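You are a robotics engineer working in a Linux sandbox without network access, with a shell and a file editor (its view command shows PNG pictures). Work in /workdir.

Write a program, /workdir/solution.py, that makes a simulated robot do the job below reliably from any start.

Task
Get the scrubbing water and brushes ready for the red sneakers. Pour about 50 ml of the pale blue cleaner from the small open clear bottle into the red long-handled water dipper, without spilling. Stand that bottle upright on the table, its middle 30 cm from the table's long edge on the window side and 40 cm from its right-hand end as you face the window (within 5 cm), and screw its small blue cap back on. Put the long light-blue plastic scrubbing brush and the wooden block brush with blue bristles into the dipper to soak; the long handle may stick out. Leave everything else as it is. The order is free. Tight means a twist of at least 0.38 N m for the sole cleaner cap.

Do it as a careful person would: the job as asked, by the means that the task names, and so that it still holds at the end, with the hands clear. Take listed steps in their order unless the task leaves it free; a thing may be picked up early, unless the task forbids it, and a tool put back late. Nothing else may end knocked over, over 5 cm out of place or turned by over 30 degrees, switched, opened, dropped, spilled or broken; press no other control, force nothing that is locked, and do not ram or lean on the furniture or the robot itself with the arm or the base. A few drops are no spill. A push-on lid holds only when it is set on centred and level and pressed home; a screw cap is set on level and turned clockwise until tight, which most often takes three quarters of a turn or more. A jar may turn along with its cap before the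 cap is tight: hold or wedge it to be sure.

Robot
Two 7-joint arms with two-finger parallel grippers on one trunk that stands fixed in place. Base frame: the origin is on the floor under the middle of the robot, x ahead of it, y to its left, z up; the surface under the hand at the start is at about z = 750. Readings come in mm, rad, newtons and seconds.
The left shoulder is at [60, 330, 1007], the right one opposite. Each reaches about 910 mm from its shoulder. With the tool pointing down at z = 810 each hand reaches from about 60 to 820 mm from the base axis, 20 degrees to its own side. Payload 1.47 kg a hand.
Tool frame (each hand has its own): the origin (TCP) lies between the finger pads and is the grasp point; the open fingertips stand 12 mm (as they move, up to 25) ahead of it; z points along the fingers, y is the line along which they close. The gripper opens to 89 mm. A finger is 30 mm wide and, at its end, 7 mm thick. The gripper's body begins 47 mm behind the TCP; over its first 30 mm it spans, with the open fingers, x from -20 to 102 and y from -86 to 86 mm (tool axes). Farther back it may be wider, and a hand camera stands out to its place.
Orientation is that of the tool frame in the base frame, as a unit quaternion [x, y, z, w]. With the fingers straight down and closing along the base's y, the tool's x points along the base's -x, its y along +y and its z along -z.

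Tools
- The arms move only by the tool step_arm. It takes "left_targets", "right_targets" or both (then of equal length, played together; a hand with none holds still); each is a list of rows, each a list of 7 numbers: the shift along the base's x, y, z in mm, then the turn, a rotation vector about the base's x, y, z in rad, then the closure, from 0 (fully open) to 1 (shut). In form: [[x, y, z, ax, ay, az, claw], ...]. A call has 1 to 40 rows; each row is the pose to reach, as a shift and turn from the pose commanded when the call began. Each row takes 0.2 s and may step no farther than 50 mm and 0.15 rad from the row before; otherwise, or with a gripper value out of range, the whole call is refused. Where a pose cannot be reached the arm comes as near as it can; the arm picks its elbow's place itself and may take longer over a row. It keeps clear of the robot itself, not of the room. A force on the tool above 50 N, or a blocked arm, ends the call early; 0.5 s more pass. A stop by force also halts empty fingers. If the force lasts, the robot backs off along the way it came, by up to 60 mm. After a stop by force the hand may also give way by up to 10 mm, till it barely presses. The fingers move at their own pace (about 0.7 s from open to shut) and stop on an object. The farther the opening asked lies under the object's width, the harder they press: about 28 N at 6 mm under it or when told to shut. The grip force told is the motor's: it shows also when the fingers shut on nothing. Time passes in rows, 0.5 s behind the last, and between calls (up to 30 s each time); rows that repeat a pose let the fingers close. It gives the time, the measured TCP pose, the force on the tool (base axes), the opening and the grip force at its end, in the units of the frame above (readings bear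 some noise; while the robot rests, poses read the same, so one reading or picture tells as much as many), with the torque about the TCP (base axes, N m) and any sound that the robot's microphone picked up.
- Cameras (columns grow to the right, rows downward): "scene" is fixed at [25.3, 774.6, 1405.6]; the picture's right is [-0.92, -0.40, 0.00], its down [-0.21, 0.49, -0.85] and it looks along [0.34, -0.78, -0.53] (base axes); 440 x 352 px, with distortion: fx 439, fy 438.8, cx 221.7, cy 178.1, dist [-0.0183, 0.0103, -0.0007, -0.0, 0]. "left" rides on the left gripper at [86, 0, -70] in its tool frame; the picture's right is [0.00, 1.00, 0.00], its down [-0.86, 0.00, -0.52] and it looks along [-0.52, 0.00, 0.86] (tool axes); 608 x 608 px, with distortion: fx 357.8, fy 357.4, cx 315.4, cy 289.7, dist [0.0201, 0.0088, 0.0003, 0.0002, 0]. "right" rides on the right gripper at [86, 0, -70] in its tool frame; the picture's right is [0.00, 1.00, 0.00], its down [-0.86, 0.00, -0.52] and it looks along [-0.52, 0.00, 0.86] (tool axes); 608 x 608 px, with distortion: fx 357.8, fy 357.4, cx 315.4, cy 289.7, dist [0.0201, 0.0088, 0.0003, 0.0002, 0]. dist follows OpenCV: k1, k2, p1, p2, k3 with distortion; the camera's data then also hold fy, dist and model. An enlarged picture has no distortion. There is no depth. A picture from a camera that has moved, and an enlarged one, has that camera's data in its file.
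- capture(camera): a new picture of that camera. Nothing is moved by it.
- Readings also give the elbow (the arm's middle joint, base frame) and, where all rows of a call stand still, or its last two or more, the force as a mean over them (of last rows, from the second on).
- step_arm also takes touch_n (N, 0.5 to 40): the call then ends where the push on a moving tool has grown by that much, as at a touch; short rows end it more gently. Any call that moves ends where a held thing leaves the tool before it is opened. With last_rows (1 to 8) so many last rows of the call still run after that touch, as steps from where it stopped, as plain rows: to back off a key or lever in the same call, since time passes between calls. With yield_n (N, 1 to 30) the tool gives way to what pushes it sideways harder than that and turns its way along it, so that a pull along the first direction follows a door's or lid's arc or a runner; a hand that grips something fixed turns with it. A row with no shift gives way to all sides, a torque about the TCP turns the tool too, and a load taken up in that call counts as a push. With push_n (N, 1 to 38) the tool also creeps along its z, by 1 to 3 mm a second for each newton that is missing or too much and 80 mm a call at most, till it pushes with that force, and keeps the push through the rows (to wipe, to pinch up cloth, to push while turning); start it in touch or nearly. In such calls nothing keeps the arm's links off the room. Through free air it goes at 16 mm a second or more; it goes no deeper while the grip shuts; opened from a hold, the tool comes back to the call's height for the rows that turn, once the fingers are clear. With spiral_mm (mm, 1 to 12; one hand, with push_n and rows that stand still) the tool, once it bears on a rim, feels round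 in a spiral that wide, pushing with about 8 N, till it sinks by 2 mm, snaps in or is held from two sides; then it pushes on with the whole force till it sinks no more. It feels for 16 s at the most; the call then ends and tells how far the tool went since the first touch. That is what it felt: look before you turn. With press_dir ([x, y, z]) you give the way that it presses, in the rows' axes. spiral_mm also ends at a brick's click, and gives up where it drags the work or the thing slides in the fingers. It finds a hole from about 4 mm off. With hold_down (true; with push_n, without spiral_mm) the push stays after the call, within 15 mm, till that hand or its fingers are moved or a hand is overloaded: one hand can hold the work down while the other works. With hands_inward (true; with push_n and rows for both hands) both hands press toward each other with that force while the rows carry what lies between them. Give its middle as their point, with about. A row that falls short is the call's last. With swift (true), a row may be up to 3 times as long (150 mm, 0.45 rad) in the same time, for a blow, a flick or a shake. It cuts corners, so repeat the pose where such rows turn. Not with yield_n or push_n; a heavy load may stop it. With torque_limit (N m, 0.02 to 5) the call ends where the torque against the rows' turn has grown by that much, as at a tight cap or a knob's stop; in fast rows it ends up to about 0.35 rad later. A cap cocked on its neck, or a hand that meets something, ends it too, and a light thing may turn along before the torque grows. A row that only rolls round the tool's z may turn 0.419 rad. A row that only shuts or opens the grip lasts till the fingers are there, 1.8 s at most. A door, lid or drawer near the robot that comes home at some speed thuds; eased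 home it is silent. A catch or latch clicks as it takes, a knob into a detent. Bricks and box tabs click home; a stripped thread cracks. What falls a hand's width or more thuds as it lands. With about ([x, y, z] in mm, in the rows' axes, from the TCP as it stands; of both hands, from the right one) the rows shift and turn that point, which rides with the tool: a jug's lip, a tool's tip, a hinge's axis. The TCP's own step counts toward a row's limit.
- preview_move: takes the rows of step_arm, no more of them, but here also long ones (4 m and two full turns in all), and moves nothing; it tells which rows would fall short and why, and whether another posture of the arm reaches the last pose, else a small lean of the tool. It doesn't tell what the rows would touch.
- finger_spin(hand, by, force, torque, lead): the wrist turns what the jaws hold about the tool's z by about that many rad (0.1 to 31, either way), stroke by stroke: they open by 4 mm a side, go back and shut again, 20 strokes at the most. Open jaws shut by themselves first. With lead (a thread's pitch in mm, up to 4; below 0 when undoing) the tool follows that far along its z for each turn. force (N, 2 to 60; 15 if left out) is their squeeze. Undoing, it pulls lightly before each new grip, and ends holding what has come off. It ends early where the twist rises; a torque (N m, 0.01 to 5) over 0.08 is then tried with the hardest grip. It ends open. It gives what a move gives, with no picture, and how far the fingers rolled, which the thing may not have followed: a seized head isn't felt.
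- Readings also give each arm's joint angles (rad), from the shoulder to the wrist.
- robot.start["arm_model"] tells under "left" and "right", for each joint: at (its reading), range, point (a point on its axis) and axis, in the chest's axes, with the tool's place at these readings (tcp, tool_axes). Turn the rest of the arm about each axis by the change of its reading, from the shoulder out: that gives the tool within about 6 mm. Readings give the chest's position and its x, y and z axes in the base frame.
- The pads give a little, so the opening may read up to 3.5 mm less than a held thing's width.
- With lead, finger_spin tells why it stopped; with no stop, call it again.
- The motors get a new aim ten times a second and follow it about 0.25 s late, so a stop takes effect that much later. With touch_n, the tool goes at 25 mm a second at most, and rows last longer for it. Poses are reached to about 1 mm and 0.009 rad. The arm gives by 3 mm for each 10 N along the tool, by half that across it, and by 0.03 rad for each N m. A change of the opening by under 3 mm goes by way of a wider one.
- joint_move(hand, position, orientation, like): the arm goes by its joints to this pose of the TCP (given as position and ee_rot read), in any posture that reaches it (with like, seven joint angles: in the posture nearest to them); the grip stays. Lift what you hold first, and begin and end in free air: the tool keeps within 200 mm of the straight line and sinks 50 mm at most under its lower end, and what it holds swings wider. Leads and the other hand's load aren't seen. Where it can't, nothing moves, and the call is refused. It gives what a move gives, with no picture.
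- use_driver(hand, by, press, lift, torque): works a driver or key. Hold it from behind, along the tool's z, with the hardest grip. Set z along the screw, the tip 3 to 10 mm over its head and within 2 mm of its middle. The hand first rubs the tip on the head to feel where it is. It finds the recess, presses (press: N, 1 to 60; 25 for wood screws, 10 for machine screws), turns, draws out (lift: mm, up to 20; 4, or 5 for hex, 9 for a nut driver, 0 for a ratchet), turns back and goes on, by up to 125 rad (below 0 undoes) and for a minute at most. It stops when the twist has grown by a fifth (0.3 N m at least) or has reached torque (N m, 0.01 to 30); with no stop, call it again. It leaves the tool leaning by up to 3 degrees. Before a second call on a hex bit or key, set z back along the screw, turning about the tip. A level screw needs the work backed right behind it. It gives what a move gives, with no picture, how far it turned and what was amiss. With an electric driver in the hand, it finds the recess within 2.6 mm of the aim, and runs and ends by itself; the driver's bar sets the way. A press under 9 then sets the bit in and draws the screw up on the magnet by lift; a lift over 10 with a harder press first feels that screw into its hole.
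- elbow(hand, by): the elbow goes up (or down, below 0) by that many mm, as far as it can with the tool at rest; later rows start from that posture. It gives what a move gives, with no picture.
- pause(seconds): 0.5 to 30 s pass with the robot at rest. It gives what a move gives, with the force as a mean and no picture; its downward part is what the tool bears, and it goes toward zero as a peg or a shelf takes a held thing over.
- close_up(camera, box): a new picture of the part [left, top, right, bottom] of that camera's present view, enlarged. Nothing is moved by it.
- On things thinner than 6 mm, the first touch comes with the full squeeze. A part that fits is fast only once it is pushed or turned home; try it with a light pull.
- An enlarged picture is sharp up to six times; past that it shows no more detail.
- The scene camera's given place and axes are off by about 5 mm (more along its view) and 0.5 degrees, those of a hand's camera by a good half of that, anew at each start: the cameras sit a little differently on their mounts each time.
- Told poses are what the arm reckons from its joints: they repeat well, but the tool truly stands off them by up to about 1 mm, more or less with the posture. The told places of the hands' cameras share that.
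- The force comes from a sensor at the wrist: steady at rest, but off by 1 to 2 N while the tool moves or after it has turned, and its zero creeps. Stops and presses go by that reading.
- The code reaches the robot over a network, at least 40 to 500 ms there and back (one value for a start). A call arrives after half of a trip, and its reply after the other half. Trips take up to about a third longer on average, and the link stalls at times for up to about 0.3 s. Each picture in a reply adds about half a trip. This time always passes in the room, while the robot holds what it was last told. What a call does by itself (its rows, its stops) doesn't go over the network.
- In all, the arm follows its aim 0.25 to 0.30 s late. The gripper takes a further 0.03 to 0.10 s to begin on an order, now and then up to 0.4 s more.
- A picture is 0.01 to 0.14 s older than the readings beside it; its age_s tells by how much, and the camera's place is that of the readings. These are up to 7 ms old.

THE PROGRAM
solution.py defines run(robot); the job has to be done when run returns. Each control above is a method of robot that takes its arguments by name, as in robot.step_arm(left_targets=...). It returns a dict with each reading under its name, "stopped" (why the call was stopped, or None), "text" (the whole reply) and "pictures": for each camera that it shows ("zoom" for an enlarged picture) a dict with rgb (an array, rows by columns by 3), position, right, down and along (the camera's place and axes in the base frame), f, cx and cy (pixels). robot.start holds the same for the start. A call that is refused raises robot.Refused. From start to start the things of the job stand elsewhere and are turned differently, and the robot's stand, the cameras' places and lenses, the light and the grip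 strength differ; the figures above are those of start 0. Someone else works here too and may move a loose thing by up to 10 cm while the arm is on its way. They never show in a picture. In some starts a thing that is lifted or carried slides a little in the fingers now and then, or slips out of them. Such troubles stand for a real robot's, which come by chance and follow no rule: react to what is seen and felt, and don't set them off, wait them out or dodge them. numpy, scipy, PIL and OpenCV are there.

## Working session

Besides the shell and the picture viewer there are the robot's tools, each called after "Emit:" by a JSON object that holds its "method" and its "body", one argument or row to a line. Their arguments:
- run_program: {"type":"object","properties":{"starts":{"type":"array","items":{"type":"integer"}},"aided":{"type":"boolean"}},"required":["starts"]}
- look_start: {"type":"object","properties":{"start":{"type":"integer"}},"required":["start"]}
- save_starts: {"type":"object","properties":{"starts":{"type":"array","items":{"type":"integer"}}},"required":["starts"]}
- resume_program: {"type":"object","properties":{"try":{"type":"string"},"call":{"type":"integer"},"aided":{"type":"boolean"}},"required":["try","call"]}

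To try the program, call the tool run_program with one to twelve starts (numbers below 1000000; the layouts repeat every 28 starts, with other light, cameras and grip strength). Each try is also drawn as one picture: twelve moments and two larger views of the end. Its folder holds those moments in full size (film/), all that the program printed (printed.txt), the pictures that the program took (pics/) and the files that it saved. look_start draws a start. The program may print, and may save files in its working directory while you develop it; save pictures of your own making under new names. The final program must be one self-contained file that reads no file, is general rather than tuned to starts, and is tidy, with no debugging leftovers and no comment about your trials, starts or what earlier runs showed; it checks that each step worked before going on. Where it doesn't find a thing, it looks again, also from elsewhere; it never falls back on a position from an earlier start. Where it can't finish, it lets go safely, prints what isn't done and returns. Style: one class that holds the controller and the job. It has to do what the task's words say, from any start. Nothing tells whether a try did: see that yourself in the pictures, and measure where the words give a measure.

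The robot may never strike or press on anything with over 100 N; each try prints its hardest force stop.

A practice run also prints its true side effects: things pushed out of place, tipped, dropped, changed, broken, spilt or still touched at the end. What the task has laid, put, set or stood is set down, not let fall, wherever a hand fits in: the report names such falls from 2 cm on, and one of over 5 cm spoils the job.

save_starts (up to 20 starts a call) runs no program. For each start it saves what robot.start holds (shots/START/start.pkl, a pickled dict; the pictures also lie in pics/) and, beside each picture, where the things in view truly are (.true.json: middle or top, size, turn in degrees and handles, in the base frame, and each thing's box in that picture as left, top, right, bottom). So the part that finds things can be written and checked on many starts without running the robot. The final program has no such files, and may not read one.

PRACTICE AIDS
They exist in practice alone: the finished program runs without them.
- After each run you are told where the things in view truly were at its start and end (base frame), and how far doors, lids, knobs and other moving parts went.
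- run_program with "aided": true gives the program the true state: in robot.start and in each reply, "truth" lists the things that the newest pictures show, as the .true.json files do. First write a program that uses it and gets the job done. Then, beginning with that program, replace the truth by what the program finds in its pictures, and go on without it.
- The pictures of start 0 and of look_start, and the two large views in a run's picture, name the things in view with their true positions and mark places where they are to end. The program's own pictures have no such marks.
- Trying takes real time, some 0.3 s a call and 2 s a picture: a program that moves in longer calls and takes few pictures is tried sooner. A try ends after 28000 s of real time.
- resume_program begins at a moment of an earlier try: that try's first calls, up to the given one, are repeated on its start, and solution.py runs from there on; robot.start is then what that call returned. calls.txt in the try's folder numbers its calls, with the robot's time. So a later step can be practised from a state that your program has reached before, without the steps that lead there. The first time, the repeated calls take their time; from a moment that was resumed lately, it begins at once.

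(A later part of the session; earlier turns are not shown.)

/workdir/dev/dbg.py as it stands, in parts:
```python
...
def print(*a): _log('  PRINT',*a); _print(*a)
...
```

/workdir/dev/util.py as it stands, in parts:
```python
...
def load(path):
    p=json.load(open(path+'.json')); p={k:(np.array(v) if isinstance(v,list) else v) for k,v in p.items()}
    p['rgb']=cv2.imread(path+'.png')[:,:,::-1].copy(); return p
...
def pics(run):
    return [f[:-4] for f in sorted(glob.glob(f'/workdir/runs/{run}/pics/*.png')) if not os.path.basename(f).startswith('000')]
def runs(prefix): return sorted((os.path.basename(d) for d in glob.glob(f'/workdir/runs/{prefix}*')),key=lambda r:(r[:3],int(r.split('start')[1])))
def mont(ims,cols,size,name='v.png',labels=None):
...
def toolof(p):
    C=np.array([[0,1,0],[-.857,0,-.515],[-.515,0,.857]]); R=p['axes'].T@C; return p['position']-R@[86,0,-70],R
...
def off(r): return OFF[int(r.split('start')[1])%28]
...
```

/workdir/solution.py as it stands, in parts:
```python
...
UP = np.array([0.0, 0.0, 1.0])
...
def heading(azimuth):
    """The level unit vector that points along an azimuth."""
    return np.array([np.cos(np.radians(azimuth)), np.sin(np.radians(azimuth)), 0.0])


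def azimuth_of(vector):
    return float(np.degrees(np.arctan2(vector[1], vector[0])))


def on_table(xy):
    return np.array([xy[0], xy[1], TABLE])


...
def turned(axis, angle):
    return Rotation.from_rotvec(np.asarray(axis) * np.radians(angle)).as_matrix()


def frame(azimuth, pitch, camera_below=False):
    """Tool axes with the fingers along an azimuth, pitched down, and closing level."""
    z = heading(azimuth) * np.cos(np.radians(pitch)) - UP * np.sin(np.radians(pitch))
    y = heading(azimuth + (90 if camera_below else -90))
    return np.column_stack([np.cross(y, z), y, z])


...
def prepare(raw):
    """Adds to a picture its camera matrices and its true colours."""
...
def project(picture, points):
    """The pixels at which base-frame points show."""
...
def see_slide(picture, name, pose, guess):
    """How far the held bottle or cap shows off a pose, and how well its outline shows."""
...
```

```bash
cd /workdir/runs; ls -d 02[5-8]*; wc -l 025_start103/calls.txt; cat 025_start103/printed.txt | head; tail -45 025_start103/solution.py | cut -c1-200
```

```text
025_start103
026_start103
027_start103
028_start26
27 025_start103/calls.txt
stopped in row 8 (right hand): the held thing left the tool; the commanded pose is now the measured one
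            if 'centre' in t and (k in _N.values() or p) and (not p or np.abs(np.subtract(t['centre'],p['centre'])).max()>(0.5 if k in _N.values() else 3) or t.get('tilt')!=p.get('tilt')): _log('     
            _T[k]=t
    def __getattr__(s,name):
        def f(**k):
            import sys
            who=[fr.name for fr in _tb.extract_stack() if fr.name not in('f','g','run','step','<lambda>')][-3:]
            try: o=getattr(s.r,name)(**k)
            except s.r.Refused as e: _log('REFUSED',name,who,e); raise
            s.n+=1
            h=k.get('hand') or k.get('camera') or ('left' if 'left_targets' in k else 'right')
            extra=[l for l in o['text'].split('\n') if l.strip() and not l.startswith(('left_','right_','chest','t:','left joints','right joints','stopped'))]
            if name in('capture','close_up'):
                _log(s.n,'pic',len(_PICS),h,'/'.join(who)); s.note(o); _PICS.append({k:v for k,v in _T.items() if k in _N.values()})
            elif name=='preview_move': _log(s.n,'preview',o['text'][:200].replace('\n',' '))
            else: _log(s.n,o['t'],'/'.join(who),h[0],o[h+'_position'],'F',o[h+'_ft_force'],'T',o[h+'_ft_torque'],'w',o[h+'_width'],o[h+'_finger_force'],'q',_r(o[h+'_joint angles']),('STOP '+o['stopped
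            return o
        return f
def _wrap(name,show,obj=None):
    f=getattr(obj,name) if obj else globals()[name]
    def g(*a,**k):
        t=_time.process_time(); o=f(*a,**k); _log('    ',name,show(o,*a),'(%.1fs)'%(_time.process_time()-t)); return o
    setattr(obj,name,g) if obj else globals().__setitem__(name,g)
def _th(t): return t and {k:_r(v,2 if k=='share' else 1) for k,v in t.items()}
_wrap('see_slide',lambda o,*a:(a[1],_r(o[0]),_r(o[1],2)))
_wrap('see_level',lambda o,*a:o)
_wrap('rate_routes',lambda o,*a:(_r(np.sort(o[0])[:4]),_r(o[1][o[0].argmin()])))
_wrap('choose',lambda o,*a:_r(o),Job)
_wrap('still_there',lambda o,s,n,*a:(n,o,_th(s.things.get(n))),Job)
_wrap('survey',lambda o,s,*a:({n:_th(t) for n,t in s.things.items()},s.goal is not None and _r(s.goal)),Job)
_wrap('centre_on_bottle',lambda o,s,*a:_th(s.things['bottle']),Job)
_wrap('see_soaking',lambda o,*a:(a[1],_th(o)))
_wrap('feel_rim',lambda o,s,*a:_r(o,2),Job)
_print=print
def print(*a): _log('  PRINT',*a); _print(*a)
_run=run
def run(robot):
    try: _run(_Spy(robot))
    except Exception: _log(_tb.format_exc()); print(_tb.format_exc()[-300:])
    _json.dump(_PICS,open('log.json','w'))
def _run(robot):
    J=Job(robot); h='right'
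    J.grip(h,35); J.look(h)
    try: J.move(h,raised(J.pose(h),CARRY),stride=25)
    except RuntimeError as e: print(e)
    J.look(h); robot.pause(seconds=2); J.look(h); J.look('left')
```

```bash
cd /workdir/runs; grep -h "TRUE bottle" 025_start103/trace.txt 026_start103/trace.txt 027_start103/trace.txt | cut -c1-120; grep -l "TRUE bottle.*tilt 9" */trace.txt
```

```text
      TRUE bottle [582.0, -157.0, 808.0] yaw -43.0 tilt 0 [750.0, 866.0]
      TRUE bottle [580.0, -155.0, 808.0] yaw -44.0 tilt 0 [750.0, 866.0]
      TRUE bottle [560.0, -97.0, 772.0] yaw 9.0 tilt 90 [742.0, 802.0]
      TRUE bottle [582.0, -157.0, 808.0] yaw -43.0 tilt 0 [750.0, 866.0]
      TRUE bottle [580.0, -155.0, 808.0] yaw -43.0 tilt 0 [750.0, 866.0]
      TRUE bottle [569.0, -151.0, 808.0] yaw -49.0 tilt 0 [750.0, 866.0]
      TRUE bottle [582.0, -157.0, 808.0] yaw -43.0 tilt 0 [750.0, 866.0]
      TRUE bottle [580.0, -155.0, 808.0] yaw -43.0 tilt 0 [750.0, 866.0]
      TRUE bottle [580.0, -156.0, 999.0] yaw -43.0 tilt 0 [941.0, 1057.0]
      TRUE bottle [580.0, -156.0, 998.0] yaw -43.0 tilt 0 [940.0, 1056.0]
025_start103/trace.txt
```

Emit:
{"method": "resume_program", "body": {
  "try": "025_start103",
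  "call": 27
}}

```text
start 103: the program ran to its end; ended at 686 s after 296 calls; force stops 0; side effects: sole cleaner tipped; spilled 65 ml or g; something was spilt; picture: runs/041_start103/film.png
truly, at the start (base frame, mm): sole cleaner bottle middle [582.0, -157.0, 808.0], turned -43.0 degrees; red water dipper middle [318.0, -41.0, 812.0], turned -125.0 degrees; right table top top [556.0, -380.0, 750.0], turned -90.0 degrees; blue scrubbing brush middle [339.0, 197.0, 765.0], turned -111.0 degrees; blue-bristled block brush middle [245.0, 120.0, 771.0], turned -90.0 degrees; soap pump middle [449.0, 102.0, 912.0], slid to -0.0 (shut 0.0, open 10.0); pump top middle [448.0, 106.0, 823.0], turned -90.0 degrees; white spray cap middle [539.0, 68.0, 867.0], turned -102.0 degrees; white cleaner spray button middle [542.0, 111.0, 856.0], slid to -0.0 (shut 0.0, open 4.0); clear spray cap middle [542.0, 111.0, 848.0], turned -90.0 degrees; soap pump bottle middle [448.0, 106.0, 813.0], turned -90.0 degrees; phone middle [346.0, -352.0, 755.0], turned -95.0 degrees; sole cleaner cap middle [470.0, -230.0, 757.0], turned -90.0 degrees; waterproofing spray can middle [539.0, 68.0, 805.0], turned -102.0 degrees; white cleaner spray middle [542.0, 111.0, 798.0], turned -90.0 degrees
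truly, at the end (base frame, mm): sole cleaner bottle middle [560.0, -97.0, 772.0], turned 9.0 degrees; red water dipper middle [319.0, -42.0, 812.0], turned -124.0 degrees; right table top top [556.0, -380.0, 750.0], turned -90.0 degrees; blue scrubbing brush middle [312.0, 33.0, 872.0], turned 126.0 degrees; blue-bristled block brush middle [367.0, 28.0, 816.0], turned 145.0 degrees; soap pump middle [449.0, 102.0, 912.0], slid to -0.0 (shut 0.0, open 10.0); pump top middle [448.0, 106.0, 823.0], turned -90.0 degrees; glass jar middle [615.0, -415.0, 836.0], turned -90.0 degrees; white cleaner spray button middle [542.0, 111.0, 856.0], slid to -0.0 (shut 0.0, open 4.0); white spray cap middle [539.0, 68.0, 867.0], turned -102.0 degrees; clear spray cap middle [542.0, 111.0, 848.0], turned -90.0 degrees; soap pump bottle middle [448.0, 106.0, 813.0], turned -90.0 degrees; right red sneaker middle [485.0, 353.0, 801.0], turned -41.0 degrees; sole cleaner cap middle [470.0, -230.0, 757.0], turned -90.0 degrees; small spray bottle trigger middle [789.0, -521.0, 930.0], turned to -0.0 degrees (shut 0.0, open 20.0); white cleaner spray middle [542.0, 111.0, 798.0], turned -90.0 degrees
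truly, parts that move: soap pump slides from 0 (shut) to 10 (open) mm: -0 at the start, -0 to -0 on the way, -0 at the end; white cleaner spray button slides from 0 (shut) to 4 (open) mm: -0 at the start, -0 to -0 on the way, -0 at the end; small spray bottle trigger turns from 0 (shut) to 20 (open) degrees: -0 at the start, -0 to -0 on the way, -0 at the end
Mishap: the bottle is not where it was.
Mishap: the bottle is not where it was.
Mishap: the bottle is not where it was.
Mishap: the bottle is not where it was.
Mishap: the bottle is not where it was.
Mishap: the bottle is not where it was.
Mishap: the bottle is not where it was.
Mishap: the bottle is not where it was.
Mishap: the bottle is not where it was.
Mishap: the bottle is not where it was.
The block brush is in the dipper.
The long brush is in the dipper.
Mishap: the bottle is not where it was.
Mishap: the bottle is not where it was.
Mishap: the bottle is not where it was.
Mishap: the bottle is not where it was.
Mishap: the bottle is not where it was.
Not done: pouring the cleaner; screwing the cap on; standing the bottle at its place.
```

Emit:
{"method": "run_program", "body": {
  "starts": [162,163,164,165,166,167,168,169,170,171,172,173]
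}}

```text
start 162: the program ran to its end; ended at 289 s after 163 calls; force stops 0; side effects: none; picture: runs/042_start162/film.png
truly, at the start (base frame, mm): sole cleaner bottle middle [655.0, -203.0, 808.0], turned 7.0 degrees; red water dipper middle [368.0, -91.0, 812.0], turned -125.0 degrees; right table top top [606.0, -430.0, 750.0], turned -90.0 degrees; blue scrubbing brush middle [389.0, 147.0, 765.0], turned -111.0 degrees; blue-bristled block brush middle [295.0, 70.0, 771.0], turned -90.0 degrees; soap pump middle [499.0, 52.0, 912.0], slid to -0.0 (shut 0.0, open 10.0); pump top middle [498.0, 56.0, 823.0], turned -90.0 degrees; white spray cap middle [589.0, 18.0, 867.0], turned -102.0 degrees; soap pump bottle middle [498.0, 56.0, 813.0], turned -90.0 degrees; white cleaner spray button middle [592.0, 61.0, 856.0], slid to -0.0 (shut 0.0, open 4.0); clear spray cap middle [592.0, 61.0, 848.0], turned -90.0 degrees; waterproofing spray can middle [589.0, 18.0, 805.0], turned -102.0 degrees; white cleaner spray middle [592.0, 61.0, 798.0], turned -90.0 degrees; right red sneaker middle [535.0, 303.0, 801.0], turned -41.0 degrees; sole cleaner cap middle [520.0, -280.0, 757.0], turned -90.0 degrees; phone middle [396.0, -402.0, 755.0], turned -95.0 degrees
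truly, at the end (base frame, mm): sole cleaner bottle middle [653.0, -274.0, 808.0], turned -11.0 degrees; red water dipper middle [368.0, -91.0, 812.0], turned -125.0 degrees; right table top top [606.0, -430.0, 750.0], turned -90.0 degrees; blue scrubbing brush middle [377.0, 1.0, 871.0], turned 102.0 degrees; blue-bristled block brush middle [422.0, -26.0, 820.0], turned 125.0 degrees; soap pump middle [499.0, 52.0, 912.0], slid to -0.0 (shut 0.0, open 10.0); pump top middle [498.0, 56.0, 823.0], turned -90.0 degrees; glass jar middle [665.0, -465.0, 836.0], turned -90.0 degrees; small spray bottle trigger middle [839.0, -571.0, 930.0], turned to -0.0 degrees (shut 0.0, open 20.0); sole cleaner cap middle [653.0, -274.0, 862.0], turned -166.0 degrees; white spray cap middle [589.0, 18.0, 867.0], turned -102.0 degrees; soap pump bottle middle [498.0, 56.0, 813.0], turned -90.0 degrees; white cleaner spray button middle [592.0, 61.0, 856.0], slid to -0.0 (shut 0.0, open 4.0); clear spray cap middle [592.0, 61.0, 848.0], turned -90.0 degrees; waterproofing spray can middle [589.0, 18.0, 805.0], turned -102.0 degrees; white cleaner spray middle [592.0, 61.0, 798.0], turned -90.0 degrees
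truly, parts that move: soap pump slides from 0 (shut) to 10 (open) mm: -0 at the start, -0 to -0 on the way, -0 at the end; white cleaner spray button slides from 0 (shut) to 4 (open) mm: -0 at the start, -0 to -0 on the way, -0 at the end; small spray bottle trigger turns from 0 (shut) to 20 (open) degrees: -0 at the start, -0 to -0 on the way, -0 at the end
Poured about 52 ml of the cleaner.
The cap is tight after 353 degrees.
The block brush is in the dipper.
The long brush is in the dipper.
The job is done.

start 163: the program ran to its end; ended at 302 s after 163 calls; force stops 0; side effects: none; picture: runs/042_start163/film.png
truly, at the start (base frame, mm): sole cleaner bottle middle [628.0, -191.0, 808.0], turned 23.0 degrees; red water dipper middle [318.0, -91.0, 812.0], turned -125.0 degrees; right table top top [556.0, -430.0, 750.0], turned -90.0 degrees; blue scrubbing brush middle [339.0, 147.0, 765.0], turned -111.0 degrees; blue-bristled block brush middle [245.0, 70.0, 771.0], turned -90.0 degrees; soap pump middle [449.0, 52.0, 912.0], slid to -0.0 (shut 0.0, open 10.0); pump top middle [448.0, 56.0, 823.0], turned -90.0 degrees; white spray cap middle [539.0, 18.0, 867.0], turned -102.0 degrees; white cleaner spray button middle [542.0, 61.0, 856.0], slid to -0.0 (shut 0.0, open 4.0); clear spray cap middle [542.0, 61.0, 848.0], turned -90.0 degrees; soap pump bottle middle [448.0, 56.0, 813.0], turned -90.0 degrees; waterproofing spray can middle [539.0, 18.0, 805.0], turned -102.0 degrees; white cleaner spray middle [542.0, 61.0, 798.0], turned -90.0 degrees; right red sneaker middle [485.0, 304.0, 801.0], turned -41.0 degrees
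truly, at the end (base frame, mm): sole cleaner bottle middle [607.0, -271.0, 808.0], turned 22.0 degrees; red water dipper middle [318.0, -91.0, 812.0], turned -125.0 degrees; right table top top [556.0, -430.0, 750.0], turned -90.0 degrees; blue scrubbing brush middle [320.0, -5.0, 873.0], turned 110.0 degrees; blue-bristled block brush middle [372.0, -26.0, 819.0], turned 123.0 degrees; soap pump middle [449.0, 52.0, 912.0], slid to -0.0 (shut 0.0, open 10.0); pump top middle [448.0, 56.0, 823.0], turned -90.0 degrees; glass jar middle [615.0, -465.0, 836.0], turned -90.0 degrees; sole cleaner cap middle [607.0, -271.0, 862.0], turned -170.0 degrees; small spray bottle trigger middle [790.0, -571.0, 930.0], turned to -0.0 degrees (shut 0.0, open 20.0); white spray cap middle [539.0, 18.0, 867.0], turned -102.0 degrees; soap pump bottle middle [448.0, 56.0, 813.0], turned -90.0 degrees; white cleaner spray button middle [542.0, 61.0, 856.0], slid to -0.0 (shut 0.0, open 4.0); clear spray cap middle [542.0, 61.0, 848.0], turned -90.0 degrees; waterproofing spray can middle [539.0, 18.0, 805.0], turned -102.0 degrees; white cleaner spray middle [542.0, 61.0, 798.0], turned -90.0 degrees
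truly, parts that move: soap pump slides from 0 (shut) to 10 (open) mm: -0 at the start, -0 to -0 on the way, -0 at the end; white cleaner spray button slides from 0 (shut) to 4 (open) mm: -0 at the start, -0 to -0 on the way, -0 at the end; small spray bottle trigger turns from 0 (shut) to 20 (open) degrees: -0 at the start, -0 to -0 on the way, -0 at the end
Poured about 50 ml of the cleaner.
The cap is tight after 352 degrees.
The block brush is in the dipper.
The long brush is in the dipper.
The job is done.

start 164: the program ran to its end; ended at 305 s after 162 calls; force stops 0; side effects: none; picture: runs/042_start164/film.png
truly, at the start (base frame, mm): sole cleaner bottle middle [678.0, -140.0, 808.0], turned -25.0 degrees; red water dipper middle [318.0, -41.0, 812.0], turned -125.0 degrees; right table top top [556.0, -380.0, 750.0], turned -90.0 degrees; blue scrubbing brush middle [339.0, 197.0, 765.0], turned -111.0 degrees; blue-bristled block brush middle [245.0, 120.0, 771.0], turned -90.0 degrees; soap pump middle [449.0, 102.0, 912.0], slid to -0.0 (shut 0.0, open 10.0); pump top middle [448.0, 106.0, 823.0], turned -90.0 degrees; white spray cap middle [539.0, 68.0, 867.0], turned -102.0 degrees; white cleaner spray button middle [542.0, 111.0, 856.0], slid to -0.0 (shut 0.0, open 4.0); clear spray cap middle [542.0, 111.0, 848.0], turned -90.0 degrees; soap pump bottle middle [448.0, 106.0, 813.0], turned -90.0 degrees; waterproofing spray can middle [539.0, 68.0, 805.0], turned -102.0 degrees; white cleaner spray middle [542.0, 111.0, 798.0], turned -90.0 degrees; right red sneaker middle [485.0, 353.0, 801.0], turned -41.0 degrees; sole cleaner cap middle [470.0, -230.0, 757.0], turned -90.0 degrees; phone middle [346.0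, -352.0, 755.0], turned -95.0 degrees
truly, at the end (base frame, mm): sole cleaner bottle middle [605.0, -221.0, 808.0], turned -34.0 degrees; red water dipper middle [318.0, -41.0, 812.0], turned -125.0 degrees; right table top top [556.0, -380.0, 750.0], turned -90.0 degrees; blue scrubbing brush middle [314.0, 38.0, 873.0], turned 121.0 degrees; blue-bristled block brush middle [367.0, 30.0, 819.0], turned 144.0 degrees; soap pump middle [449.0, 102.0, 912.0], slid to -0.0 (shut 0.0, open 10.0); pump top middle [448.0, 106.0, 823.0], turned -90.0 degrees; glass jar middle [615.0, -415.0, 836.0], turned -90.0 degrees; sole cleaner cap middle [605.0, -221.0, 862.0], turned -170.0 degrees; small spray bottle trigger middle [789.0, -521.0, 930.0], turned to -0.0 degrees (shut 0.0, open 20.0); white spray cap middle [539.0, 68.0, 867.0], turned -102.0 degrees; soap pump bottle middle [448.0, 106.0, 813.0], turned -90.0 degrees; white cleaner spray button middle [542.0, 111.0, 856.0], slid to -0.0 (shut 0.0, open 4.0); clear spray cap middle [542.0, 111.0, 848.0], turned -90.0 degrees; waterproofing spray can middle [539.0, 68.0, 805.0], turned -102.0 degrees; white cleaner spray middle [542.0, 111.0, 798.0], turned -90.0 degrees
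truly, parts that move: soap pump slides from 0 (shut) to 10 (open) mm: -0 at the start, -0 to -0 on the way, -0 at the end; white cleaner spray button slides from 0 (shut) to 4 (open) mm: -0 at the start, -0 to -0 on the way, -0 at the end; small spray bottle trigger turns from 0 (shut) to 20 (open) degrees: -0 at the start, -0 to -0 on the way, -0 at the end
Poured about 49 ml of the cleaner.
The cap is tight after 353 degrees.
The block brush is in the dipper.
The long brush is in the dipper.
The job is done.

start 165: the program ran to its end; ended at 303 s after 169 calls; force stops 0; side effects: none; picture: runs/042_start165/film.png
truly, at the start (base frame, mm): sole cleaner bottle middle [667.0, -150.0, 808.0], turned 74.0 degrees; red water dipper middle [418.0, -41.0, 812.0], turned -125.0 degrees; right table top top [656.0, -380.0, 750.0], turned -90.0 degrees; blue scrubbing brush middle [439.0, 197.0, 765.0], turned -111.0 degrees; blue-bristled block brush middle [345.0, 120.0, 771.0], turned -90.0 degrees; soap pump middle [549.0, 102.0, 912.0], slid to -0.0 (shut 0.0, open 10.0); pump top middle [548.0, 106.0, 823.0], turned -90.0 degrees; soap pump bottle middle [548.0, 106.0, 813.0], turned -90.0 degrees; white spray cap middle [639.0, 68.0, 867.0], turned -102.0 degrees; white cleaner spray button middle [642.0, 111.0, 856.0], slid to -0.0 (shut 0.0, open 4.0); clear spray cap middle [642.0, 111.0, 848.0], turned -90.0 degrees; waterproofing spray can middle [639.0, 68.0, 805.0], turned -102.0 degrees; right red sneaker middle [585.0, 353.0, 801.0], turned -41.0 degrees; white cleaner spray middle [642.0, 111.0, 798.0], turned -90.0 degrees; phone middle [446.0, -352.0, 755.0], turned -95.0 degrees; sole cleaner cap middle [570.0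, -230.0, 757.0], turned -90.0 degrees
truly, at the end (base frame, mm): sole cleaner bottle middle [697.0, -216.0, 808.0], turned 39.0 degrees; red water dipper middle [418.0, -41.0, 812.0], turned -125.0 degrees; right table top top [656.0, -380.0, 750.0], turned -90.0 degrees; blue scrubbing brush middle [416.0, 38.0, 871.0], turned 122.0 degrees; blue-bristled block brush middle [467.0, 29.0, 821.0], turned 143.0 degrees; soap pump middle [549.0, 102.0, 912.0], slid to -0.0 (shut 0.0, open 10.0); pump top middle [548.0, 106.0, 823.0], turned -90.0 degrees; glass jar middle [715.0, -415.0, 836.0], turned -90.0 degrees; sole cleaner cap middle [697.0, -216.0, 862.0], turned 121.0 degrees; small spray bottle trigger middle [889.0, -521.0, 930.0], turned to -0.0 degrees (shut 0.0, open 20.0); white spray cap middle [639.0, 68.0, 867.0], turned -102.0 degrees; soap pump bottle middle [548.0, 106.0, 813.0], turned -90.0 degrees; white cleaner spray button middle [642.0, 111.0, 856.0], slid to -0.0 (shut 0.0, open 4.0); clear spray cap middle [642.0, 111.0, 848.0], turned -90.0 degrees; waterproofing spray can middle [639.0, 68.0, 805.0], turned -102.0 degrees; white cleaner spray middle [642.0, 111.0, 798.0], turned -90.0 degrees
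truly, parts that move: soap pump slides from 0 (shut) to 10 (open) mm: -0 at the start, -0 to -0 on the way, -0 at the end; white cleaner spray button slides from 0 (shut) to 4 (open) mm: -0 at the start, -0 to -0 on the way, -0 at the end; small spray bottle trigger turns from 0 (shut) to 20 (open) degrees: -0 at the start, -0 to -0 on the way, -0 at the end
Poured about 52 ml of the cleaner.
The cap is tight after 354 degrees.
The block brush is in the dipper.
The long brush is in the dipper.
The job is done.

start 166: the program ran to its end; ended at 328 s after 172 calls; force stops 0; side effects: none; picture: runs/042_start166/film.png
truly, at the start (base frame, mm): sole cleaner bottle middle [671.0, -139.0, 808.0], turned -96.0 degrees; red water dipper middle [318.0, -41.0, 812.0], turned -125.0 degrees; right table top top [556.0, -380.0, 750.0], turned -90.0 degrees; blue scrubbing brush middle [339.0, 197.0, 765.0], turned -111.0 degrees; blue-bristled block brush middle [245.0, 120.0, 771.0], turned -90.0 degrees; soap pump middle [449.0, 102.0, 912.0], slid to -0.0 (shut 0.0, open 10.0); pump top middle [448.0, 106.0, 823.0], turned -90.0 degrees; white spray cap middle [539.0, 68.0, 867.0], turned -102.0 degrees; white cleaner spray button middle [542.0, 111.0, 856.0], slid to -0.0 (shut 0.0, open 4.0); clear spray cap middle [542.0, 111.0, 848.0], turned -90.0 degrees; soap pump bottle middle [448.0, 106.0, 813.0], turned -90.0 degrees; waterproofing spray can middle [539.0, 68.0, 805.0], turned -102.0 degrees; white cleaner spray middle [542.0, 111.0, 798.0], turned -90.0 degrees; right red sneaker middle [485.0, 353.0, 801.0], turned -41.0 degrees; outer lace end middle [661.0, 194.0, 788.0]
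truly, at the end (base frame, mm): sole cleaner bottle middle [605.0, -213.0, 808.0], turned -102.0 degrees; red water dipper middle [319.0, -41.0, 812.0], turned -125.0 degrees; right table top top [556.0, -380.0, 750.0], turned -90.0 degrees; blue scrubbing brush middle [314.0, 30.0, 871.0], turned 133.0 degrees; blue-bristled block brush middle [367.0, 29.0, 820.0], turned 150.0 degrees; soap pump middle [449.0, 102.0, 912.0], slid to -0.0 (shut 0.0, open 10.0); pump top middle [448.0, 106.0, 823.0], turned -90.0 degrees; glass jar middle [615.0, -415.0, 836.0], turned -90.0 degrees; sole cleaner cap middle [605.0, -213.0, 862.0], turned -167.0 degrees; small spray bottle trigger middle [789.0, -521.0, 930.0], turned to -0.0 degrees (shut 0.0, open 20.0); white spray cap middle [539.0, 68.0, 867.0], turned -102.0 degrees; soap pump bottle middle [448.0, 106.0, 813.0], turned -90.0 degrees; white cleaner spray button middle [542.0, 111.0, 856.0], slid to -0.0 (shut 0.0, open 4.0); clear spray cap middle [542.0, 111.0, 848.0], turned -90.0 degrees; waterproofing spray can middle [539.0, 68.0, 805.0], turned -102.0 degrees; white cleaner spray middle [542.0, 111.0, 798.0], turned -90.0 degrees
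truly, parts that move: soap pump slides from 0 (shut) to 10 (open) mm: -0 at the start, -0 to -0 on the way, -0 at the end; white cleaner spray button slides from 0 (shut) to 4 (open) mm: -0 at the start, -0 to -0 on the way, -0 at the end; small spray bottle trigger turns from 0 (shut) to 20 (open) degrees: -0 at the start, -0 to -0 on the way, -0 at the end
Poured about 49 ml of the cleaner.
The cap is tight after 353 degrees.
The block brush is in the dipper.
The long brush is in the dipper.
The job is done.

start 167: the program ran to its end; ended at 338 s after 166 calls; force stops 0; side effects: none; picture: runs/042_start167/film.png
truly, at the start (base frame, mm): sole cleaner bottle middle [542.0, -132.0, 808.0], turned 7.0 degrees; red water dipper middle [318.0, -41.0, 812.0], turned -125.0 degrees; right table top top [556.0, -380.0, 750.0], turned -90.0 degrees; blue scrubbing brush middle [339.0, 197.0, 765.0], turned -111.0 degrees; blue-bristled block brush middle [245.0, 120.0, 771.0], turned -90.0 degrees; soap pump middle [449.0, 102.0, 912.0], slid to -0.0 (shut 0.0, open 10.0); pump top middle [448.0, 106.0, 823.0], turned -90.0 degrees; white spray cap middle [539.0, 68.0, 867.0], turned -102.0 degrees; white cleaner spray button middle [542.0, 111.0, 856.0], slid to -0.0 (shut 0.0, open 4.0); clear spray cap middle [542.0, 111.0, 848.0], turned -90.0 degrees; soap pump bottle middle [448.0, 106.0, 813.0], turned -90.0 degrees; waterproofing spray can middle [539.0, 68.0, 805.0], turned -102.0 degrees; white cleaner spray middle [542.0, 111.0, 798.0], turned -90.0 degrees; sole cleaner cap middle [470.0, -230.0, 757.0], turned -90.0 degrees; phone middle [346.0, -352.0, 755.0], turned -95.0 degrees
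truly, at the end (base frame, mm): sole cleaner bottle middle [602.0, -217.0, 808.0], turned -26.0 degrees; red water dipper middle [318.0, -41.0, 812.0], turned -125.0 degrees; right table top top [556.0, -380.0, 750.0], turned -90.0 degrees; blue scrubbing brush middle [315.0, 38.0, 872.0], turned 123.0 degrees; blue-bristled block brush middle [367.0, 29.0, 820.0], turned 141.0 degrees; soap pump middle [449.0, 102.0, 912.0], slid to -0.0 (shut 0.0, open 10.0); pump top middle [448.0, 106.0, 823.0], turned -90.0 degrees; glass jar middle [615.0, -415.0, 836.0], turned -90.0 degrees; sole cleaner cap middle [602.0, -217.0, 862.0], turned -171.0 degrees; small spray bottle trigger middle [789.0, -521.0, 930.0], turned to -0.0 degrees (shut 0.0, open 20.0); white spray cap middle [539.0, 68.0, 867.0], turned -102.0 degrees; soap pump bottle middle [448.0, 106.0, 813.0], turned -90.0 degrees; white cleaner spray button middle [542.0, 111.0, 856.0], slid to -0.0 (shut 0.0, open 4.0); clear spray cap middle [542.0, 111.0, 848.0], turned -90.0 degrees; waterproofing spray can middle [539.0, 68.0, 805.0], turned -102.0 degrees; white cleaner spray middle [542.0, 111.0, 798.0], turned -90.0 degrees
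truly, parts that move: soap pump slides from 0 (shut) to 10 (open) mm: -0 at the start, -0 to -0 on the way, -0 at the end; white cleaner spray button slides from 0 (shut) to 4 (open) mm: -0 at the start, -0 to -0 on the way, -0 at the end; small spray bottle trigger turns from 0 (shut) to 20 (open) degrees: -0 at the start, -0 to -0 on the way, -0 at the end
Poured about 50 ml of the cleaner.
The cap is tight after 357 degrees.
The block brush is in the dipper.
The long brush is in the dipper.
The job is done.

start 168: the program ran to its end; ended at 289 s after 163 calls; force stops 0; side effects: none; picture: runs/042_start168/film.png
truly, at the start (base frame, mm): sole cleaner bottle middle [637.0, -106.0, 808.0], turned 133.0 degrees; red water dipper middle [368.0, -41.0, 812.0], turned -125.0 degrees; right table top top [606.0, -380.0, 750.0], turned -90.0 degrees; blue scrubbing brush middle [389.0, 197.0, 765.0], turned -111.0 degrees; blue-bristled block brush middle [295.0, 120.0, 771.0], turned -90.0 degrees; soap pump middle [499.0, 102.0, 912.0], slid to -0.0 (shut 0.0, open 10.0); pump top middle [498.0, 106.0, 823.0], turned -90.0 degrees; white spray cap middle [589.0, 68.0, 867.0], turned -102.0 degrees; white cleaner spray button middle [592.0, 111.0, 856.0], slid to -0.0 (shut 0.0, open 4.0); soap pump bottle middle [498.0, 106.0, 813.0], turned -90.0 degrees; clear spray cap middle [592.0, 111.0, 848.0], turned -90.0 degrees
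truly, at the end (base frame, mm): sole cleaner bottle middle [655.0, -222.0, 808.0], turned 104.0 degrees; red water dipper middle [369.0, -41.0, 812.0], turned -125.0 degrees; right table top top [606.0, -380.0, 750.0], turned -90.0 degrees; blue scrubbing brush middle [362.0, 33.0, 873.0], turned 129.0 degrees; blue-bristled block brush middle [418.0, 29.0, 820.0], turned 142.0 degrees; soap pump middle [499.0, 102.0, 912.0], slid to -0.0 (shut 0.0, open 10.0); pump top middle [498.0, 106.0, 823.0], turned -90.0 degrees; glass jar middle [665.0, -415.0, 836.0], turned -90.0 degrees; small spray bottle trigger middle [839.0, -521.0, 930.0], turned to -0.0 degrees (shut 0.0, open 20.0); sole cleaner cap middle [655.0, -222.0, 862.0], turned -180.0 degrees; white spray cap middle [589.0, 68.0, 867.0], turned -102.0 degrees; soap pump bottle middle [498.0, 106.0, 813.0], turned -90.0 degrees; white cleaner spray button middle [592.0, 111.0, 856.0], slid to -0.0 (shut 0.0, open 4.0); clear spray cap middle [592.0, 111.0, 848.0], turned -90.0 degrees; waterproofing spray can middle [589.0, 68.0, 805.0], turned -102.0 degrees; white cleaner spray middle [592.0, 111.0, 798.0], turned -90.0 degrees
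truly, parts that move: soap pump slides from 0 (shut) to 10 (open) mm: -0 at the start, -0 to -0 on the way, -0 at the end; white cleaner spray button slides from 0 (shut) to 4 (open) mm: -0 at the start, -0 to -0 on the way, -0 at the end; small spray bottle trigger turns from 0 (shut) to 20 (open) degrees: -0 at the start, -0 to -0 on the way, -0 at the end
Poured about 51 ml of the cleaner.
The cap is tight after 364 degrees.
The block brush is in the dipper.
The long brush is in the dipper.
The job is done.

start 169: the program ran to its end; ended at 341 s after 165 calls; force stops 0; side effects: none; picture: runs/042_start169/film.png
truly, at the start (base frame, mm): sole cleaner bottle middle [509.0, -139.0, 808.0], turned 142.0 degrees; red water dipper middle [318.0, -41.0, 812.0], turned -125.0 degrees; right table top top [556.0, -380.0, 750.0], turned -90.0 degrees; blue scrubbing brush middle [339.0, 197.0, 765.0], turned -111.0 degrees; blue-bristled block brush middle [245.0, 120.0, 771.0], turned -90.0 degrees; soap pump middle [449.0, 102.0, 912.0], slid to -0.0 (shut 0.0, open 10.0); pump top middle [448.0, 106.0, 823.0], turned -90.0 degrees; white spray cap middle [539.0, 68.0, 867.0], turned -102.0 degrees; white cleaner spray button middle [542.0, 111.0, 856.0], slid to -0.0 (shut 0.0, open 4.0); clear spray cap middle [542.0, 111.0, 848.0], turned -90.0 degrees; soap pump bottle middle [448.0, 106.0, 813.0], turned -90.0 degrees; waterproofing spray can middle [539.0, 68.0, 805.0], turned -102.0 degrees; white cleaner spray middle [542.0, 111.0, 798.0], turned -90.0 degrees; right red sneaker middle [485.0, 354.0, 801.0], turned -41.0 degrees; sole cleaner cap middle [470.0, -230.0, 757.0], turned -90.0 degrees; phone middle [346.0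, -352.0, 755.0], turned -95.0 degrees
truly, at the end (base frame, mm): sole cleaner bottle middle [606.0, -214.0, 808.0], turned 112.0 degrees; red water dipper middle [319.0, -42.0, 812.0], turned -125.0 degrees; right table top top [556.0, -380.0, 750.0], turned -90.0 degrees; blue scrubbing brush middle [316.0, 37.0, 872.0], turned 124.0 degrees; blue-bristled block brush middle [367.0, 28.0, 820.0], turned 140.0 degrees; soap pump middle [449.0, 102.0, 912.0], slid to -0.0 (shut 0.0, open 10.0); pump top middle [448.0, 106.0, 823.0], turned -90.0 degrees; glass jar middle [615.0, -415.0, 836.0], turned -90.0 degrees; sole cleaner cap middle [606.0, -214.0, 862.0], turned -166.0 degrees; small spray bottle trigger middle [790.0, -521.0, 930.0], turned to -0.0 degrees (shut 0.0, open 20.0); white spray cap middle [539.0, 68.0, 867.0], turned -102.0 degrees; soap pump bottle middle [448.0, 106.0, 813.0], turned -90.0 degrees; white cleaner spray button middle [542.0, 111.0, 856.0], slid to -0.0 (shut 0.0, open 4.0); clear spray cap middle [542.0, 111.0, 848.0], turned -90.0 degrees; waterproofing spray can middle [539.0, 68.0, 805.0], turned -102.0 degrees; white cleaner spray middle [542.0, 111.0, 798.0], turned -90.0 degrees
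truly, parts that move: soap pump slides from 0 (shut) to 10 (open) mm: -0 at the start, -0 to -0 on the way, -0 at the end; white cleaner spray button slides from 0 (shut) to 4 (open) mm: -0 at the start, -0 to -0 on the way, -0 at the end; small spray bottle trigger turns from 0 (shut) to 20 (open) degrees: -0 at the start, -0 to -0 on the way, -0 at the end
Poured about 51 ml of the cleaner.
The cap is tight after 352 degrees.
The block brush is in the dipper.
The long brush is in the dipper.
The job is done.

start 170: the program ran to its end; ended at 310 s after 166 calls; force stops 0; side effects: none; picture: runs/042_start170/film.png
truly, at the start (base frame, mm): sole cleaner bottle middle [640.0, -82.0, 808.0], turned 104.0 degrees; red water dipper middle [368.0, 9.0, 812.0], turned -125.0 degrees; right table top top [606.0, -330.0, 750.0], turned -90.0 degrees; blue scrubbing brush middle [389.0, 247.0, 765.0], turned -111.0 degrees; blue-bristled block brush middle [295.0, 170.0, 771.0], turned -90.0 degrees; soap pump middle [499.0, 152.0, 912.0], slid to -0.0 (shut 0.0, open 10.0); pump top middle [498.0, 156.0, 823.0], turned -90.0 degrees; white spray cap middle [589.0, 118.0, 867.0], turned -102.0 degrees; soap pump bottle middle [498.0, 156.0, 813.0], turned -90.0 degrees; white cleaner spray button middle [592.0, 161.0, 856.0], slid to -0.0 (shut 0.0, open 4.0); clear spray cap middle [592.0, 161.0, 848.0], turned -90.0 degrees; waterproofing spray can middle [589.0, 118.0, 805.0], turned -102.0 degrees; white cleaner spray middle [592.0, 161.0, 798.0], turned -90.0 degrees; right red sneaker middle [535.0, 403.0, 801.0], turned -41.0 degrees
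truly, at the end (base frame, mm): sole cleaner bottle middle [653.0, -168.0, 808.0], turned 94.0 degrees; red water dipper middle [368.0, 9.0, 812.0], turned -125.0 degrees; right table top top [606.0, -330.0, 750.0], turned -90.0 degrees; blue scrubbing brush middle [375.0, 86.0, 868.0], turned 129.0 degrees; blue-bristled block brush middle [411.0, 85.0, 818.0], turned 169.0 degrees; soap pump middle [499.0, 152.0, 912.0], slid to -0.0 (shut 0.0, open 10.0); pump top middle [498.0, 156.0, 823.0], turned -90.0 degrees; glass jar middle [665.0, -365.0, 836.0], turned -90.0 degrees; sole cleaner cap middle [653.0, -168.0, 862.0], turned -178.0 degrees; small spray bottle trigger middle [839.0, -471.0, 930.0], turned to -0.0 degrees (shut 0.0, open 20.0); white spray cap middle [589.0, 118.0, 867.0], turned -102.0 degrees; soap pump bottle middle [498.0, 156.0, 813.0], turned -90.0 degrees; white cleaner spray button middle [592.0, 161.0, 856.0], slid to -0.0 (shut 0.0, open 4.0); clear spray cap middle [592.0, 161.0, 848.0], turned -90.0 degrees; waterproofing spray can middle [589.0, 118.0, 805.0], turned -102.0 degrees; white cleaner spray middle [592.0, 161.0, 798.0], turned -90.0 degrees
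truly, parts that move: soap pump slides from 0 (shut) to 10 (open) mm: -0 at the start, -0 to -0 on the way, -0 at the end; white cleaner spray button slides from 0 (shut) to 4 (open) mm: -0 at the start, -0 to -0 on the way, -0 at the end; small spray bottle trigger turns from 0 (shut) to 20 (open) degrees: -0 at the start, -0 to -0 on the way, -0 at the end
Poured about 49 ml of the cleaner.
The cap is tight after 354 degrees.
The block brush is in the dipper.
The long brush is in the dipper.
The job is done.

start 171: the program ran to its end; ended at 321 s after 173 calls; force stops 0; side effects: none; picture: runs/042_start171/film.png
truly, at the start (base frame, mm): sole cleaner bottle middle [570.0, -102.0, 808.0], turned 153.0 degrees; red water dipper middle [318.0, 9.0, 812.0], turned -125.0 degrees; right table top top [556.0, -330.0, 750.0], turned -90.0 degrees; blue scrubbing brush middle [339.0, 247.0, 765.0], turned -111.0 degrees; blue-bristled block brush middle [245.0, 170.0, 771.0], turned -90.0 degrees; soap pump middle [449.0, 152.0, 912.0], slid to -0.0 (shut 0.0, open 10.0); pump top middle [448.0, 156.0, 823.0], turned -90.0 degrees; white spray cap middle [539.0, 118.0, 867.0], turned -102.0 degrees; white cleaner spray button middle [542.0, 161.0, 856.0], slid to -0.0 (shut 0.0, open 4.0); clear spray cap middle [542.0, 161.0, 848.0], turned -90.0 degrees; soap pump bottle middle [448.0, 156.0, 813.0], turned -90.0 degrees; waterproofing spray can middle [539.0, 118.0, 805.0], turned -102.0 degrees; white cleaner spray middle [542.0, 161.0, 798.0], turned -90.0 degrees
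truly, at the end (base frame, mm): sole cleaner bottle middle [603.0, -168.0, 808.0], turned 129.0 degrees; red water dipper middle [318.0, 9.0, 812.0], turned -125.0 degrees; right table top top [556.0, -330.0, 750.0], turned -90.0 degrees; blue scrubbing brush middle [319.0, 90.0, 871.0], turned 119.0 degrees; blue-bristled block brush middle [368.0, 79.0, 821.0], turned 140.0 degrees; soap pump middle [449.0, 152.0, 912.0], slid to -0.0 (shut 0.0, open 10.0); pump top middle [448.0, 156.0, 823.0], turned -90.0 degrees; glass jar middle [615.0, -365.0, 836.0], turned -90.0 degrees; sole cleaner cap middle [603.0, -168.0, 862.0], turned -179.0 degrees; small spray bottle trigger middle [789.0, -471.0, 930.0], turned to -0.0 degrees (shut 0.0, open 20.0); white spray cap middle [539.0, 118.0, 867.0], turned -102.0 degrees; soap pump bottle middle [448.0, 156.0, 813.0], turned -90.0 degrees; white cleaner spray button middle [542.0, 161.0, 856.0], slid to -0.0 (shut 0.0, open 4.0); clear spray cap middle [542.0, 161.0, 848.0], turned -90.0 degrees; waterproofing spray can middle [539.0, 118.0, 805.0], turned -102.0 degrees; white cleaner spray middle [542.0, 161.0, 798.0], turned -90.0 degrees
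truly, parts that move: soap pump slides from 0 (shut) to 10 (open) mm: -0 at the start, -0 to -0 on the way, -0 at the end; white cleaner spray button slides from 0 (shut) to 4 (open) mm: -0 at the start, -0 to -0 on the way, -0 at the end; small spray bottle trigger turns from 0 (shut) to 20 (open) degrees: -0 at the start, -0 to -0 on the way, -0 at the end
Poured about 52 ml of the cleaner.
The cap is tight after 353 degrees.
The block brush is in the dipper.
The long brush is in the dipper.
The job is done.

start 172: the program ran to its end; ended at 271 s after 166 calls; force stops 0; side effects: none; picture: runs/042_start172/film.png
truly, at the start (base frame, mm): sole cleaner bottle middle [638.0, -64.0, 808.0], turned -115.0 degrees; red water dipper middle [368.0, 9.0, 812.0], turned -125.0 degrees; right table top top [606.0, -330.0, 750.0], turned -90.0 degrees; blue scrubbing brush middle [389.0, 247.0, 765.0], turned -111.0 degrees; blue-bristled block brush middle [295.0, 170.0, 771.0], turned -90.0 degrees; soap pump middle [499.0, 152.0, 912.0], slid to -0.0 (shut 0.0, open 10.0); pump top middle [498.0, 156.0, 823.0], turned -90.0 degrees; white spray cap middle [589.0, 118.0, 867.0], turned -102.0 degrees; soap pump bottle middle [498.0, 156.0, 813.0], turned -90.0 degrees; white cleaner spray button middle [592.0, 161.0, 856.0], slid to -0.0 (shut 0.0, open 4.0); clear spray cap middle [592.0, 161.0, 848.0], turned -90.0 degrees; sole cleaner cap middle [520.0, -180.0, 757.0], turned -90.0 degrees; phone middle [396.0, -302.0, 755.0], turned -95.0 degrees
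truly, at the end (base frame, mm): sole cleaner bottle middle [655.0, -168.0, 808.0], turned -139.0 degrees; red water dipper middle [368.0, 9.0, 812.0], turned -125.0 degrees; right table top top [606.0, -330.0, 750.0], turned -90.0 degrees; blue scrubbing brush middle [369.0, 90.0, 871.0], turned 120.0 degrees; blue-bristled block brush middle [417.0, 79.0, 822.0], turned 142.0 degrees; soap pump middle [499.0, 152.0, 912.0], slid to -0.0 (shut 0.0, open 10.0); pump top middle [498.0, 156.0, 823.0], turned -90.0 degrees; glass jar middle [665.0, -365.0, 836.0], turned -90.0 degrees; sole cleaner cap middle [655.0, -168.0, 862.0], turned -178.0 degrees; small spray bottle trigger middle [839.0, -471.0, 930.0], turned to -0.0 degrees (shut 0.0, open 20.0); white spray cap middle [589.0, 118.0, 867.0], turned -102.0 degrees; soap pump bottle middle [498.0, 156.0, 813.0], turned -90.0 degrees; white cleaner spray button middle [592.0, 161.0, 856.0], slid to -0.0 (shut 0.0, open 4.0); clear spray cap middle [592.0, 161.0, 848.0], turned -90.0 degrees; waterproofing spray can middle [589.0, 118.0, 805.0], turned -102.0 degrees; white cleaner spray middle [592.0, 161.0, 798.0], turned -90.0 degrees
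truly, parts that move: soap pump slides from 0 (shut) to 10 (open) mm: -0 at the start, -0 to -0 on the way, -0 at the end; white cleaner spray button slides from 0 (shut) to 4 (open) mm: -0 at the start, -0 to -0 on the way, -0 at the end; small spray bottle trigger turns from 0 (shut) to 20 (open) degrees: -0 at the start, -0 to -0 on the way, -0 at the end
Poured about 52 ml of the cleaner.
The cap is tight after 354 degrees.
The block brush is in the dipper.
The long brush is in the dipper.
The job is done.

start 173: the program ran to its end; ended at 321 s after 164 calls; force stops 0; side effects: none; picture: runs/042_start173/film.png
truly, at the start (base frame, mm): sole cleaner bottle middle [632.0, -69.0, 808.0], turned 128.0 degrees; red water dipper middle [368.0, 9.0, 812.0], turned -125.0 degrees; right table top top [606.0, -330.0, 750.0], turned -90.0 degrees; blue scrubbing brush middle [389.0, 247.0, 765.0], turned -111.0 degrees; blue-bristled block brush middle [295.0, 170.0, 771.0], turned -90.0 degrees; soap pump middle [499.0, 152.0, 912.0], slid to -0.0 (shut 0.0, open 10.0); pump top middle [498.0, 156.0, 823.0], turned -90.0 degrees; white spray cap middle [589.0, 118.0, 867.0], turned -102.0 degrees; soap pump bottle middle [498.0, 156.0, 813.0], turned -90.0 degrees; sole cleaner cap middle [520.0, -180.0, 757.0], turned -90.0 degrees; white cleaner spray button middle [592.0, 161.0, 856.0], slid to -0.0 (shut 0.0, open 4.0); clear spray cap middle [592.0, 161.0, 848.0], turned -90.0 degrees; phone middle [396.0, -302.0, 755.0], turned -95.0 degrees
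truly, at the end (base frame, mm): sole cleaner bottle middle [657.0, -173.0, 808.0], turned 117.0 degrees; red water dipper middle [368.0, 9.0, 812.0], turned -125.0 degrees; right table top top [606.0, -330.0, 750.0], turned -90.0 degrees; blue scrubbing brush middle [371.0, 79.0, 868.0], turned 143.0 degrees; blue-bristled block brush middle [418.0, 87.0, 817.0], turned 153.0 degrees; soap pump middle [499.0, 152.0, 912.0], slid to -0.0 (shut 0.0, open 10.0); pump top middle [498.0, 156.0, 823.0], turned -90.0 degrees; glass jar middle [665.0, -365.0, 836.0], turned -90.0 degrees; sole cleaner cap middle [657.0, -173.0, 862.0], turned -178.0 degrees; small spray bottle trigger middle [839.0, -471.0, 930.0], turned to -0.0 degrees (shut 0.0, open 20.0); white spray cap middle [589.0, 118.0, 867.0], turned -102.0 degrees; soap pump bottle middle [498.0, 156.0, 813.0], turned -90.0 degrees; white cleaner spray button middle [592.0, 161.0, 856.0], slid to -0.0 (shut 0.0, open 4.0); clear spray cap middle [592.0, 161.0, 848.0], turned -90.0 degrees; waterproofing spray can middle [589.0, 118.0, 805.0], turned -102.0 degrees; white cleaner spray middle [592.0, 161.0, 798.0], turned -90.0 degrees
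truly, parts that move: soap pump slides from 0 (shut) to 10 (open) mm: -0 at the start, -0 to -0 on the way, -0 at the end; white cleaner spray button slides from 0 (shut) to 4 (open) mm: -0 at the start, -0 to -0 on the way, -0 at the end; small spray bottle trigger turns from 0 (shut) to 20 (open) degrees: -0 at the start, -0 to -0 on the way, -0 at the end
Poured about 51 ml of the cleaner.
The cap is tight after 354 degrees.
The block brush is in the dipper.
The long brush is in the dipper.
The job is done.
```

```bash
cd /workdir/dev; cp ../solution.py solution_042.py; cat > t24.py <<'E'
from util import *; import main as M; from main import *
ims=[];lab=[]
for r in runs('042'):
    F=[f for f in pics(r)]; P=[]
    for f in F:
        j=json.load(open(f+'.json')); p={'axes':np.array([j['right'],j['down'],j['along']]),'position':np.array(j['position'])}; P.append(toolof(p))
    R_=[i for i,f in enumerate(F) if f.endswith('right')]
    low=[i for i in R_ if P[i][0][2]<815 and P[i][1][2,2]>-0.5]
    g=np.zeros(5); out=[]
    for i in [i for i in R_ if low[0]<=i<=low[-1]]:
        p=prepare(load(F[i])); pos,R=P[i]
        if i==low[0]:
            az=azimuth_of(R[:,2]); seat=R.T@(on_table(pos+heading(az)*4)-pos),frame(az,20).T@turned(UP,az)
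        g,s=see_slide(p,'bottle',(pos+R@seat[0],R@seat[1]),g)
        if i==low[0]: g0=g
        out.append(g-g0)
    out=np.abs(out).max(0)
    seats=[int(P[i][0][2]) for i in R_ if P[i][1][2,2]<-0.95 and 870<P[i][0][2]<900]
    print(r,'max slide x %.1f z %.1f swing %.1f'%(out[0],out[2],out[4]),'cap landings',seats)
    L=[f for f in F if f.endswith('left')][-1]
    for f,c in ((L,np.r_[np.array([408,17])+off(r),820]),(F[R_[-1]],np.r_[np.array([657,-220])+off(r),810])):
        p=prepare(load(f)); u,v=project(p,c).astype(int); ims.append(p['rgb'][max(v-110,0):v+110,max(u-110,0):u+110]); lab.append(r)
mont(ims,8,240,labels=lab)
E
python3 t24.py; sed -n 84,112p ../runs/042_start168/calls.txt | awk '{printf "%s:%s:%s ", $1,$2,substr($4,1,4)}'
```

```text
042_start162 max slide x 0.2 z 2.1 swing 0.2 cap landings [883]
042_start163 max slide x 0.1 z 0.6 swing 0.2 cap landings [883]
042_start164 max slide x 0.2 z 2.1 swing 0.2 cap landings [884]
042_start165 max slide x 2.7 z 4.5 swing 0.7 cap landings [884]
042_start166 max slide x 0.2 z 1.7 swing 0.3 cap landings [891, 884]
042_start167 max slide x 0.3 z 1.9 swing 0.5 cap landings [884]
042_start168 max slide x 0.9 z 1.8 swing 0.6 cap landings [888]
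042_start169 max slide x 0.1 z 1.5 swing 0.2 cap landings [884]
042_start170 max slide x 1.8 z 3.5 swing 0.8 cap landings [883]
042_start171 max slide x 0.1 z 1.5 swing 0.2 cap landings [890, 883]
042_start172 max slide x 0.1 z 1.4 swing 0.1 cap landings [884]
042_start173 max slide x 0.3 z 1.8 swing 0.2 cap landings [884]
84:144.5:step 85:145.7:step 86:150.6:step 87:151.7:step 88:152.6:step 89:155.6:step 90:156.9:step 91:161.8:step 92:163.7:step 93:164.6:step 94:167.7:step 95:168.9:step 96:173.7:step 97:175.2:step 98:176.1:step 99:179.2:step 100:180.2:step 101:183.7:step 102:184.7:step 103:185.6:step 104:187.5:step 105:188.6:step 106:189.7:step 107:190.8:step 108:192.3:step 109:193.5:step 110:195.6:step 111:196.8:step 112:199.3:step 
```

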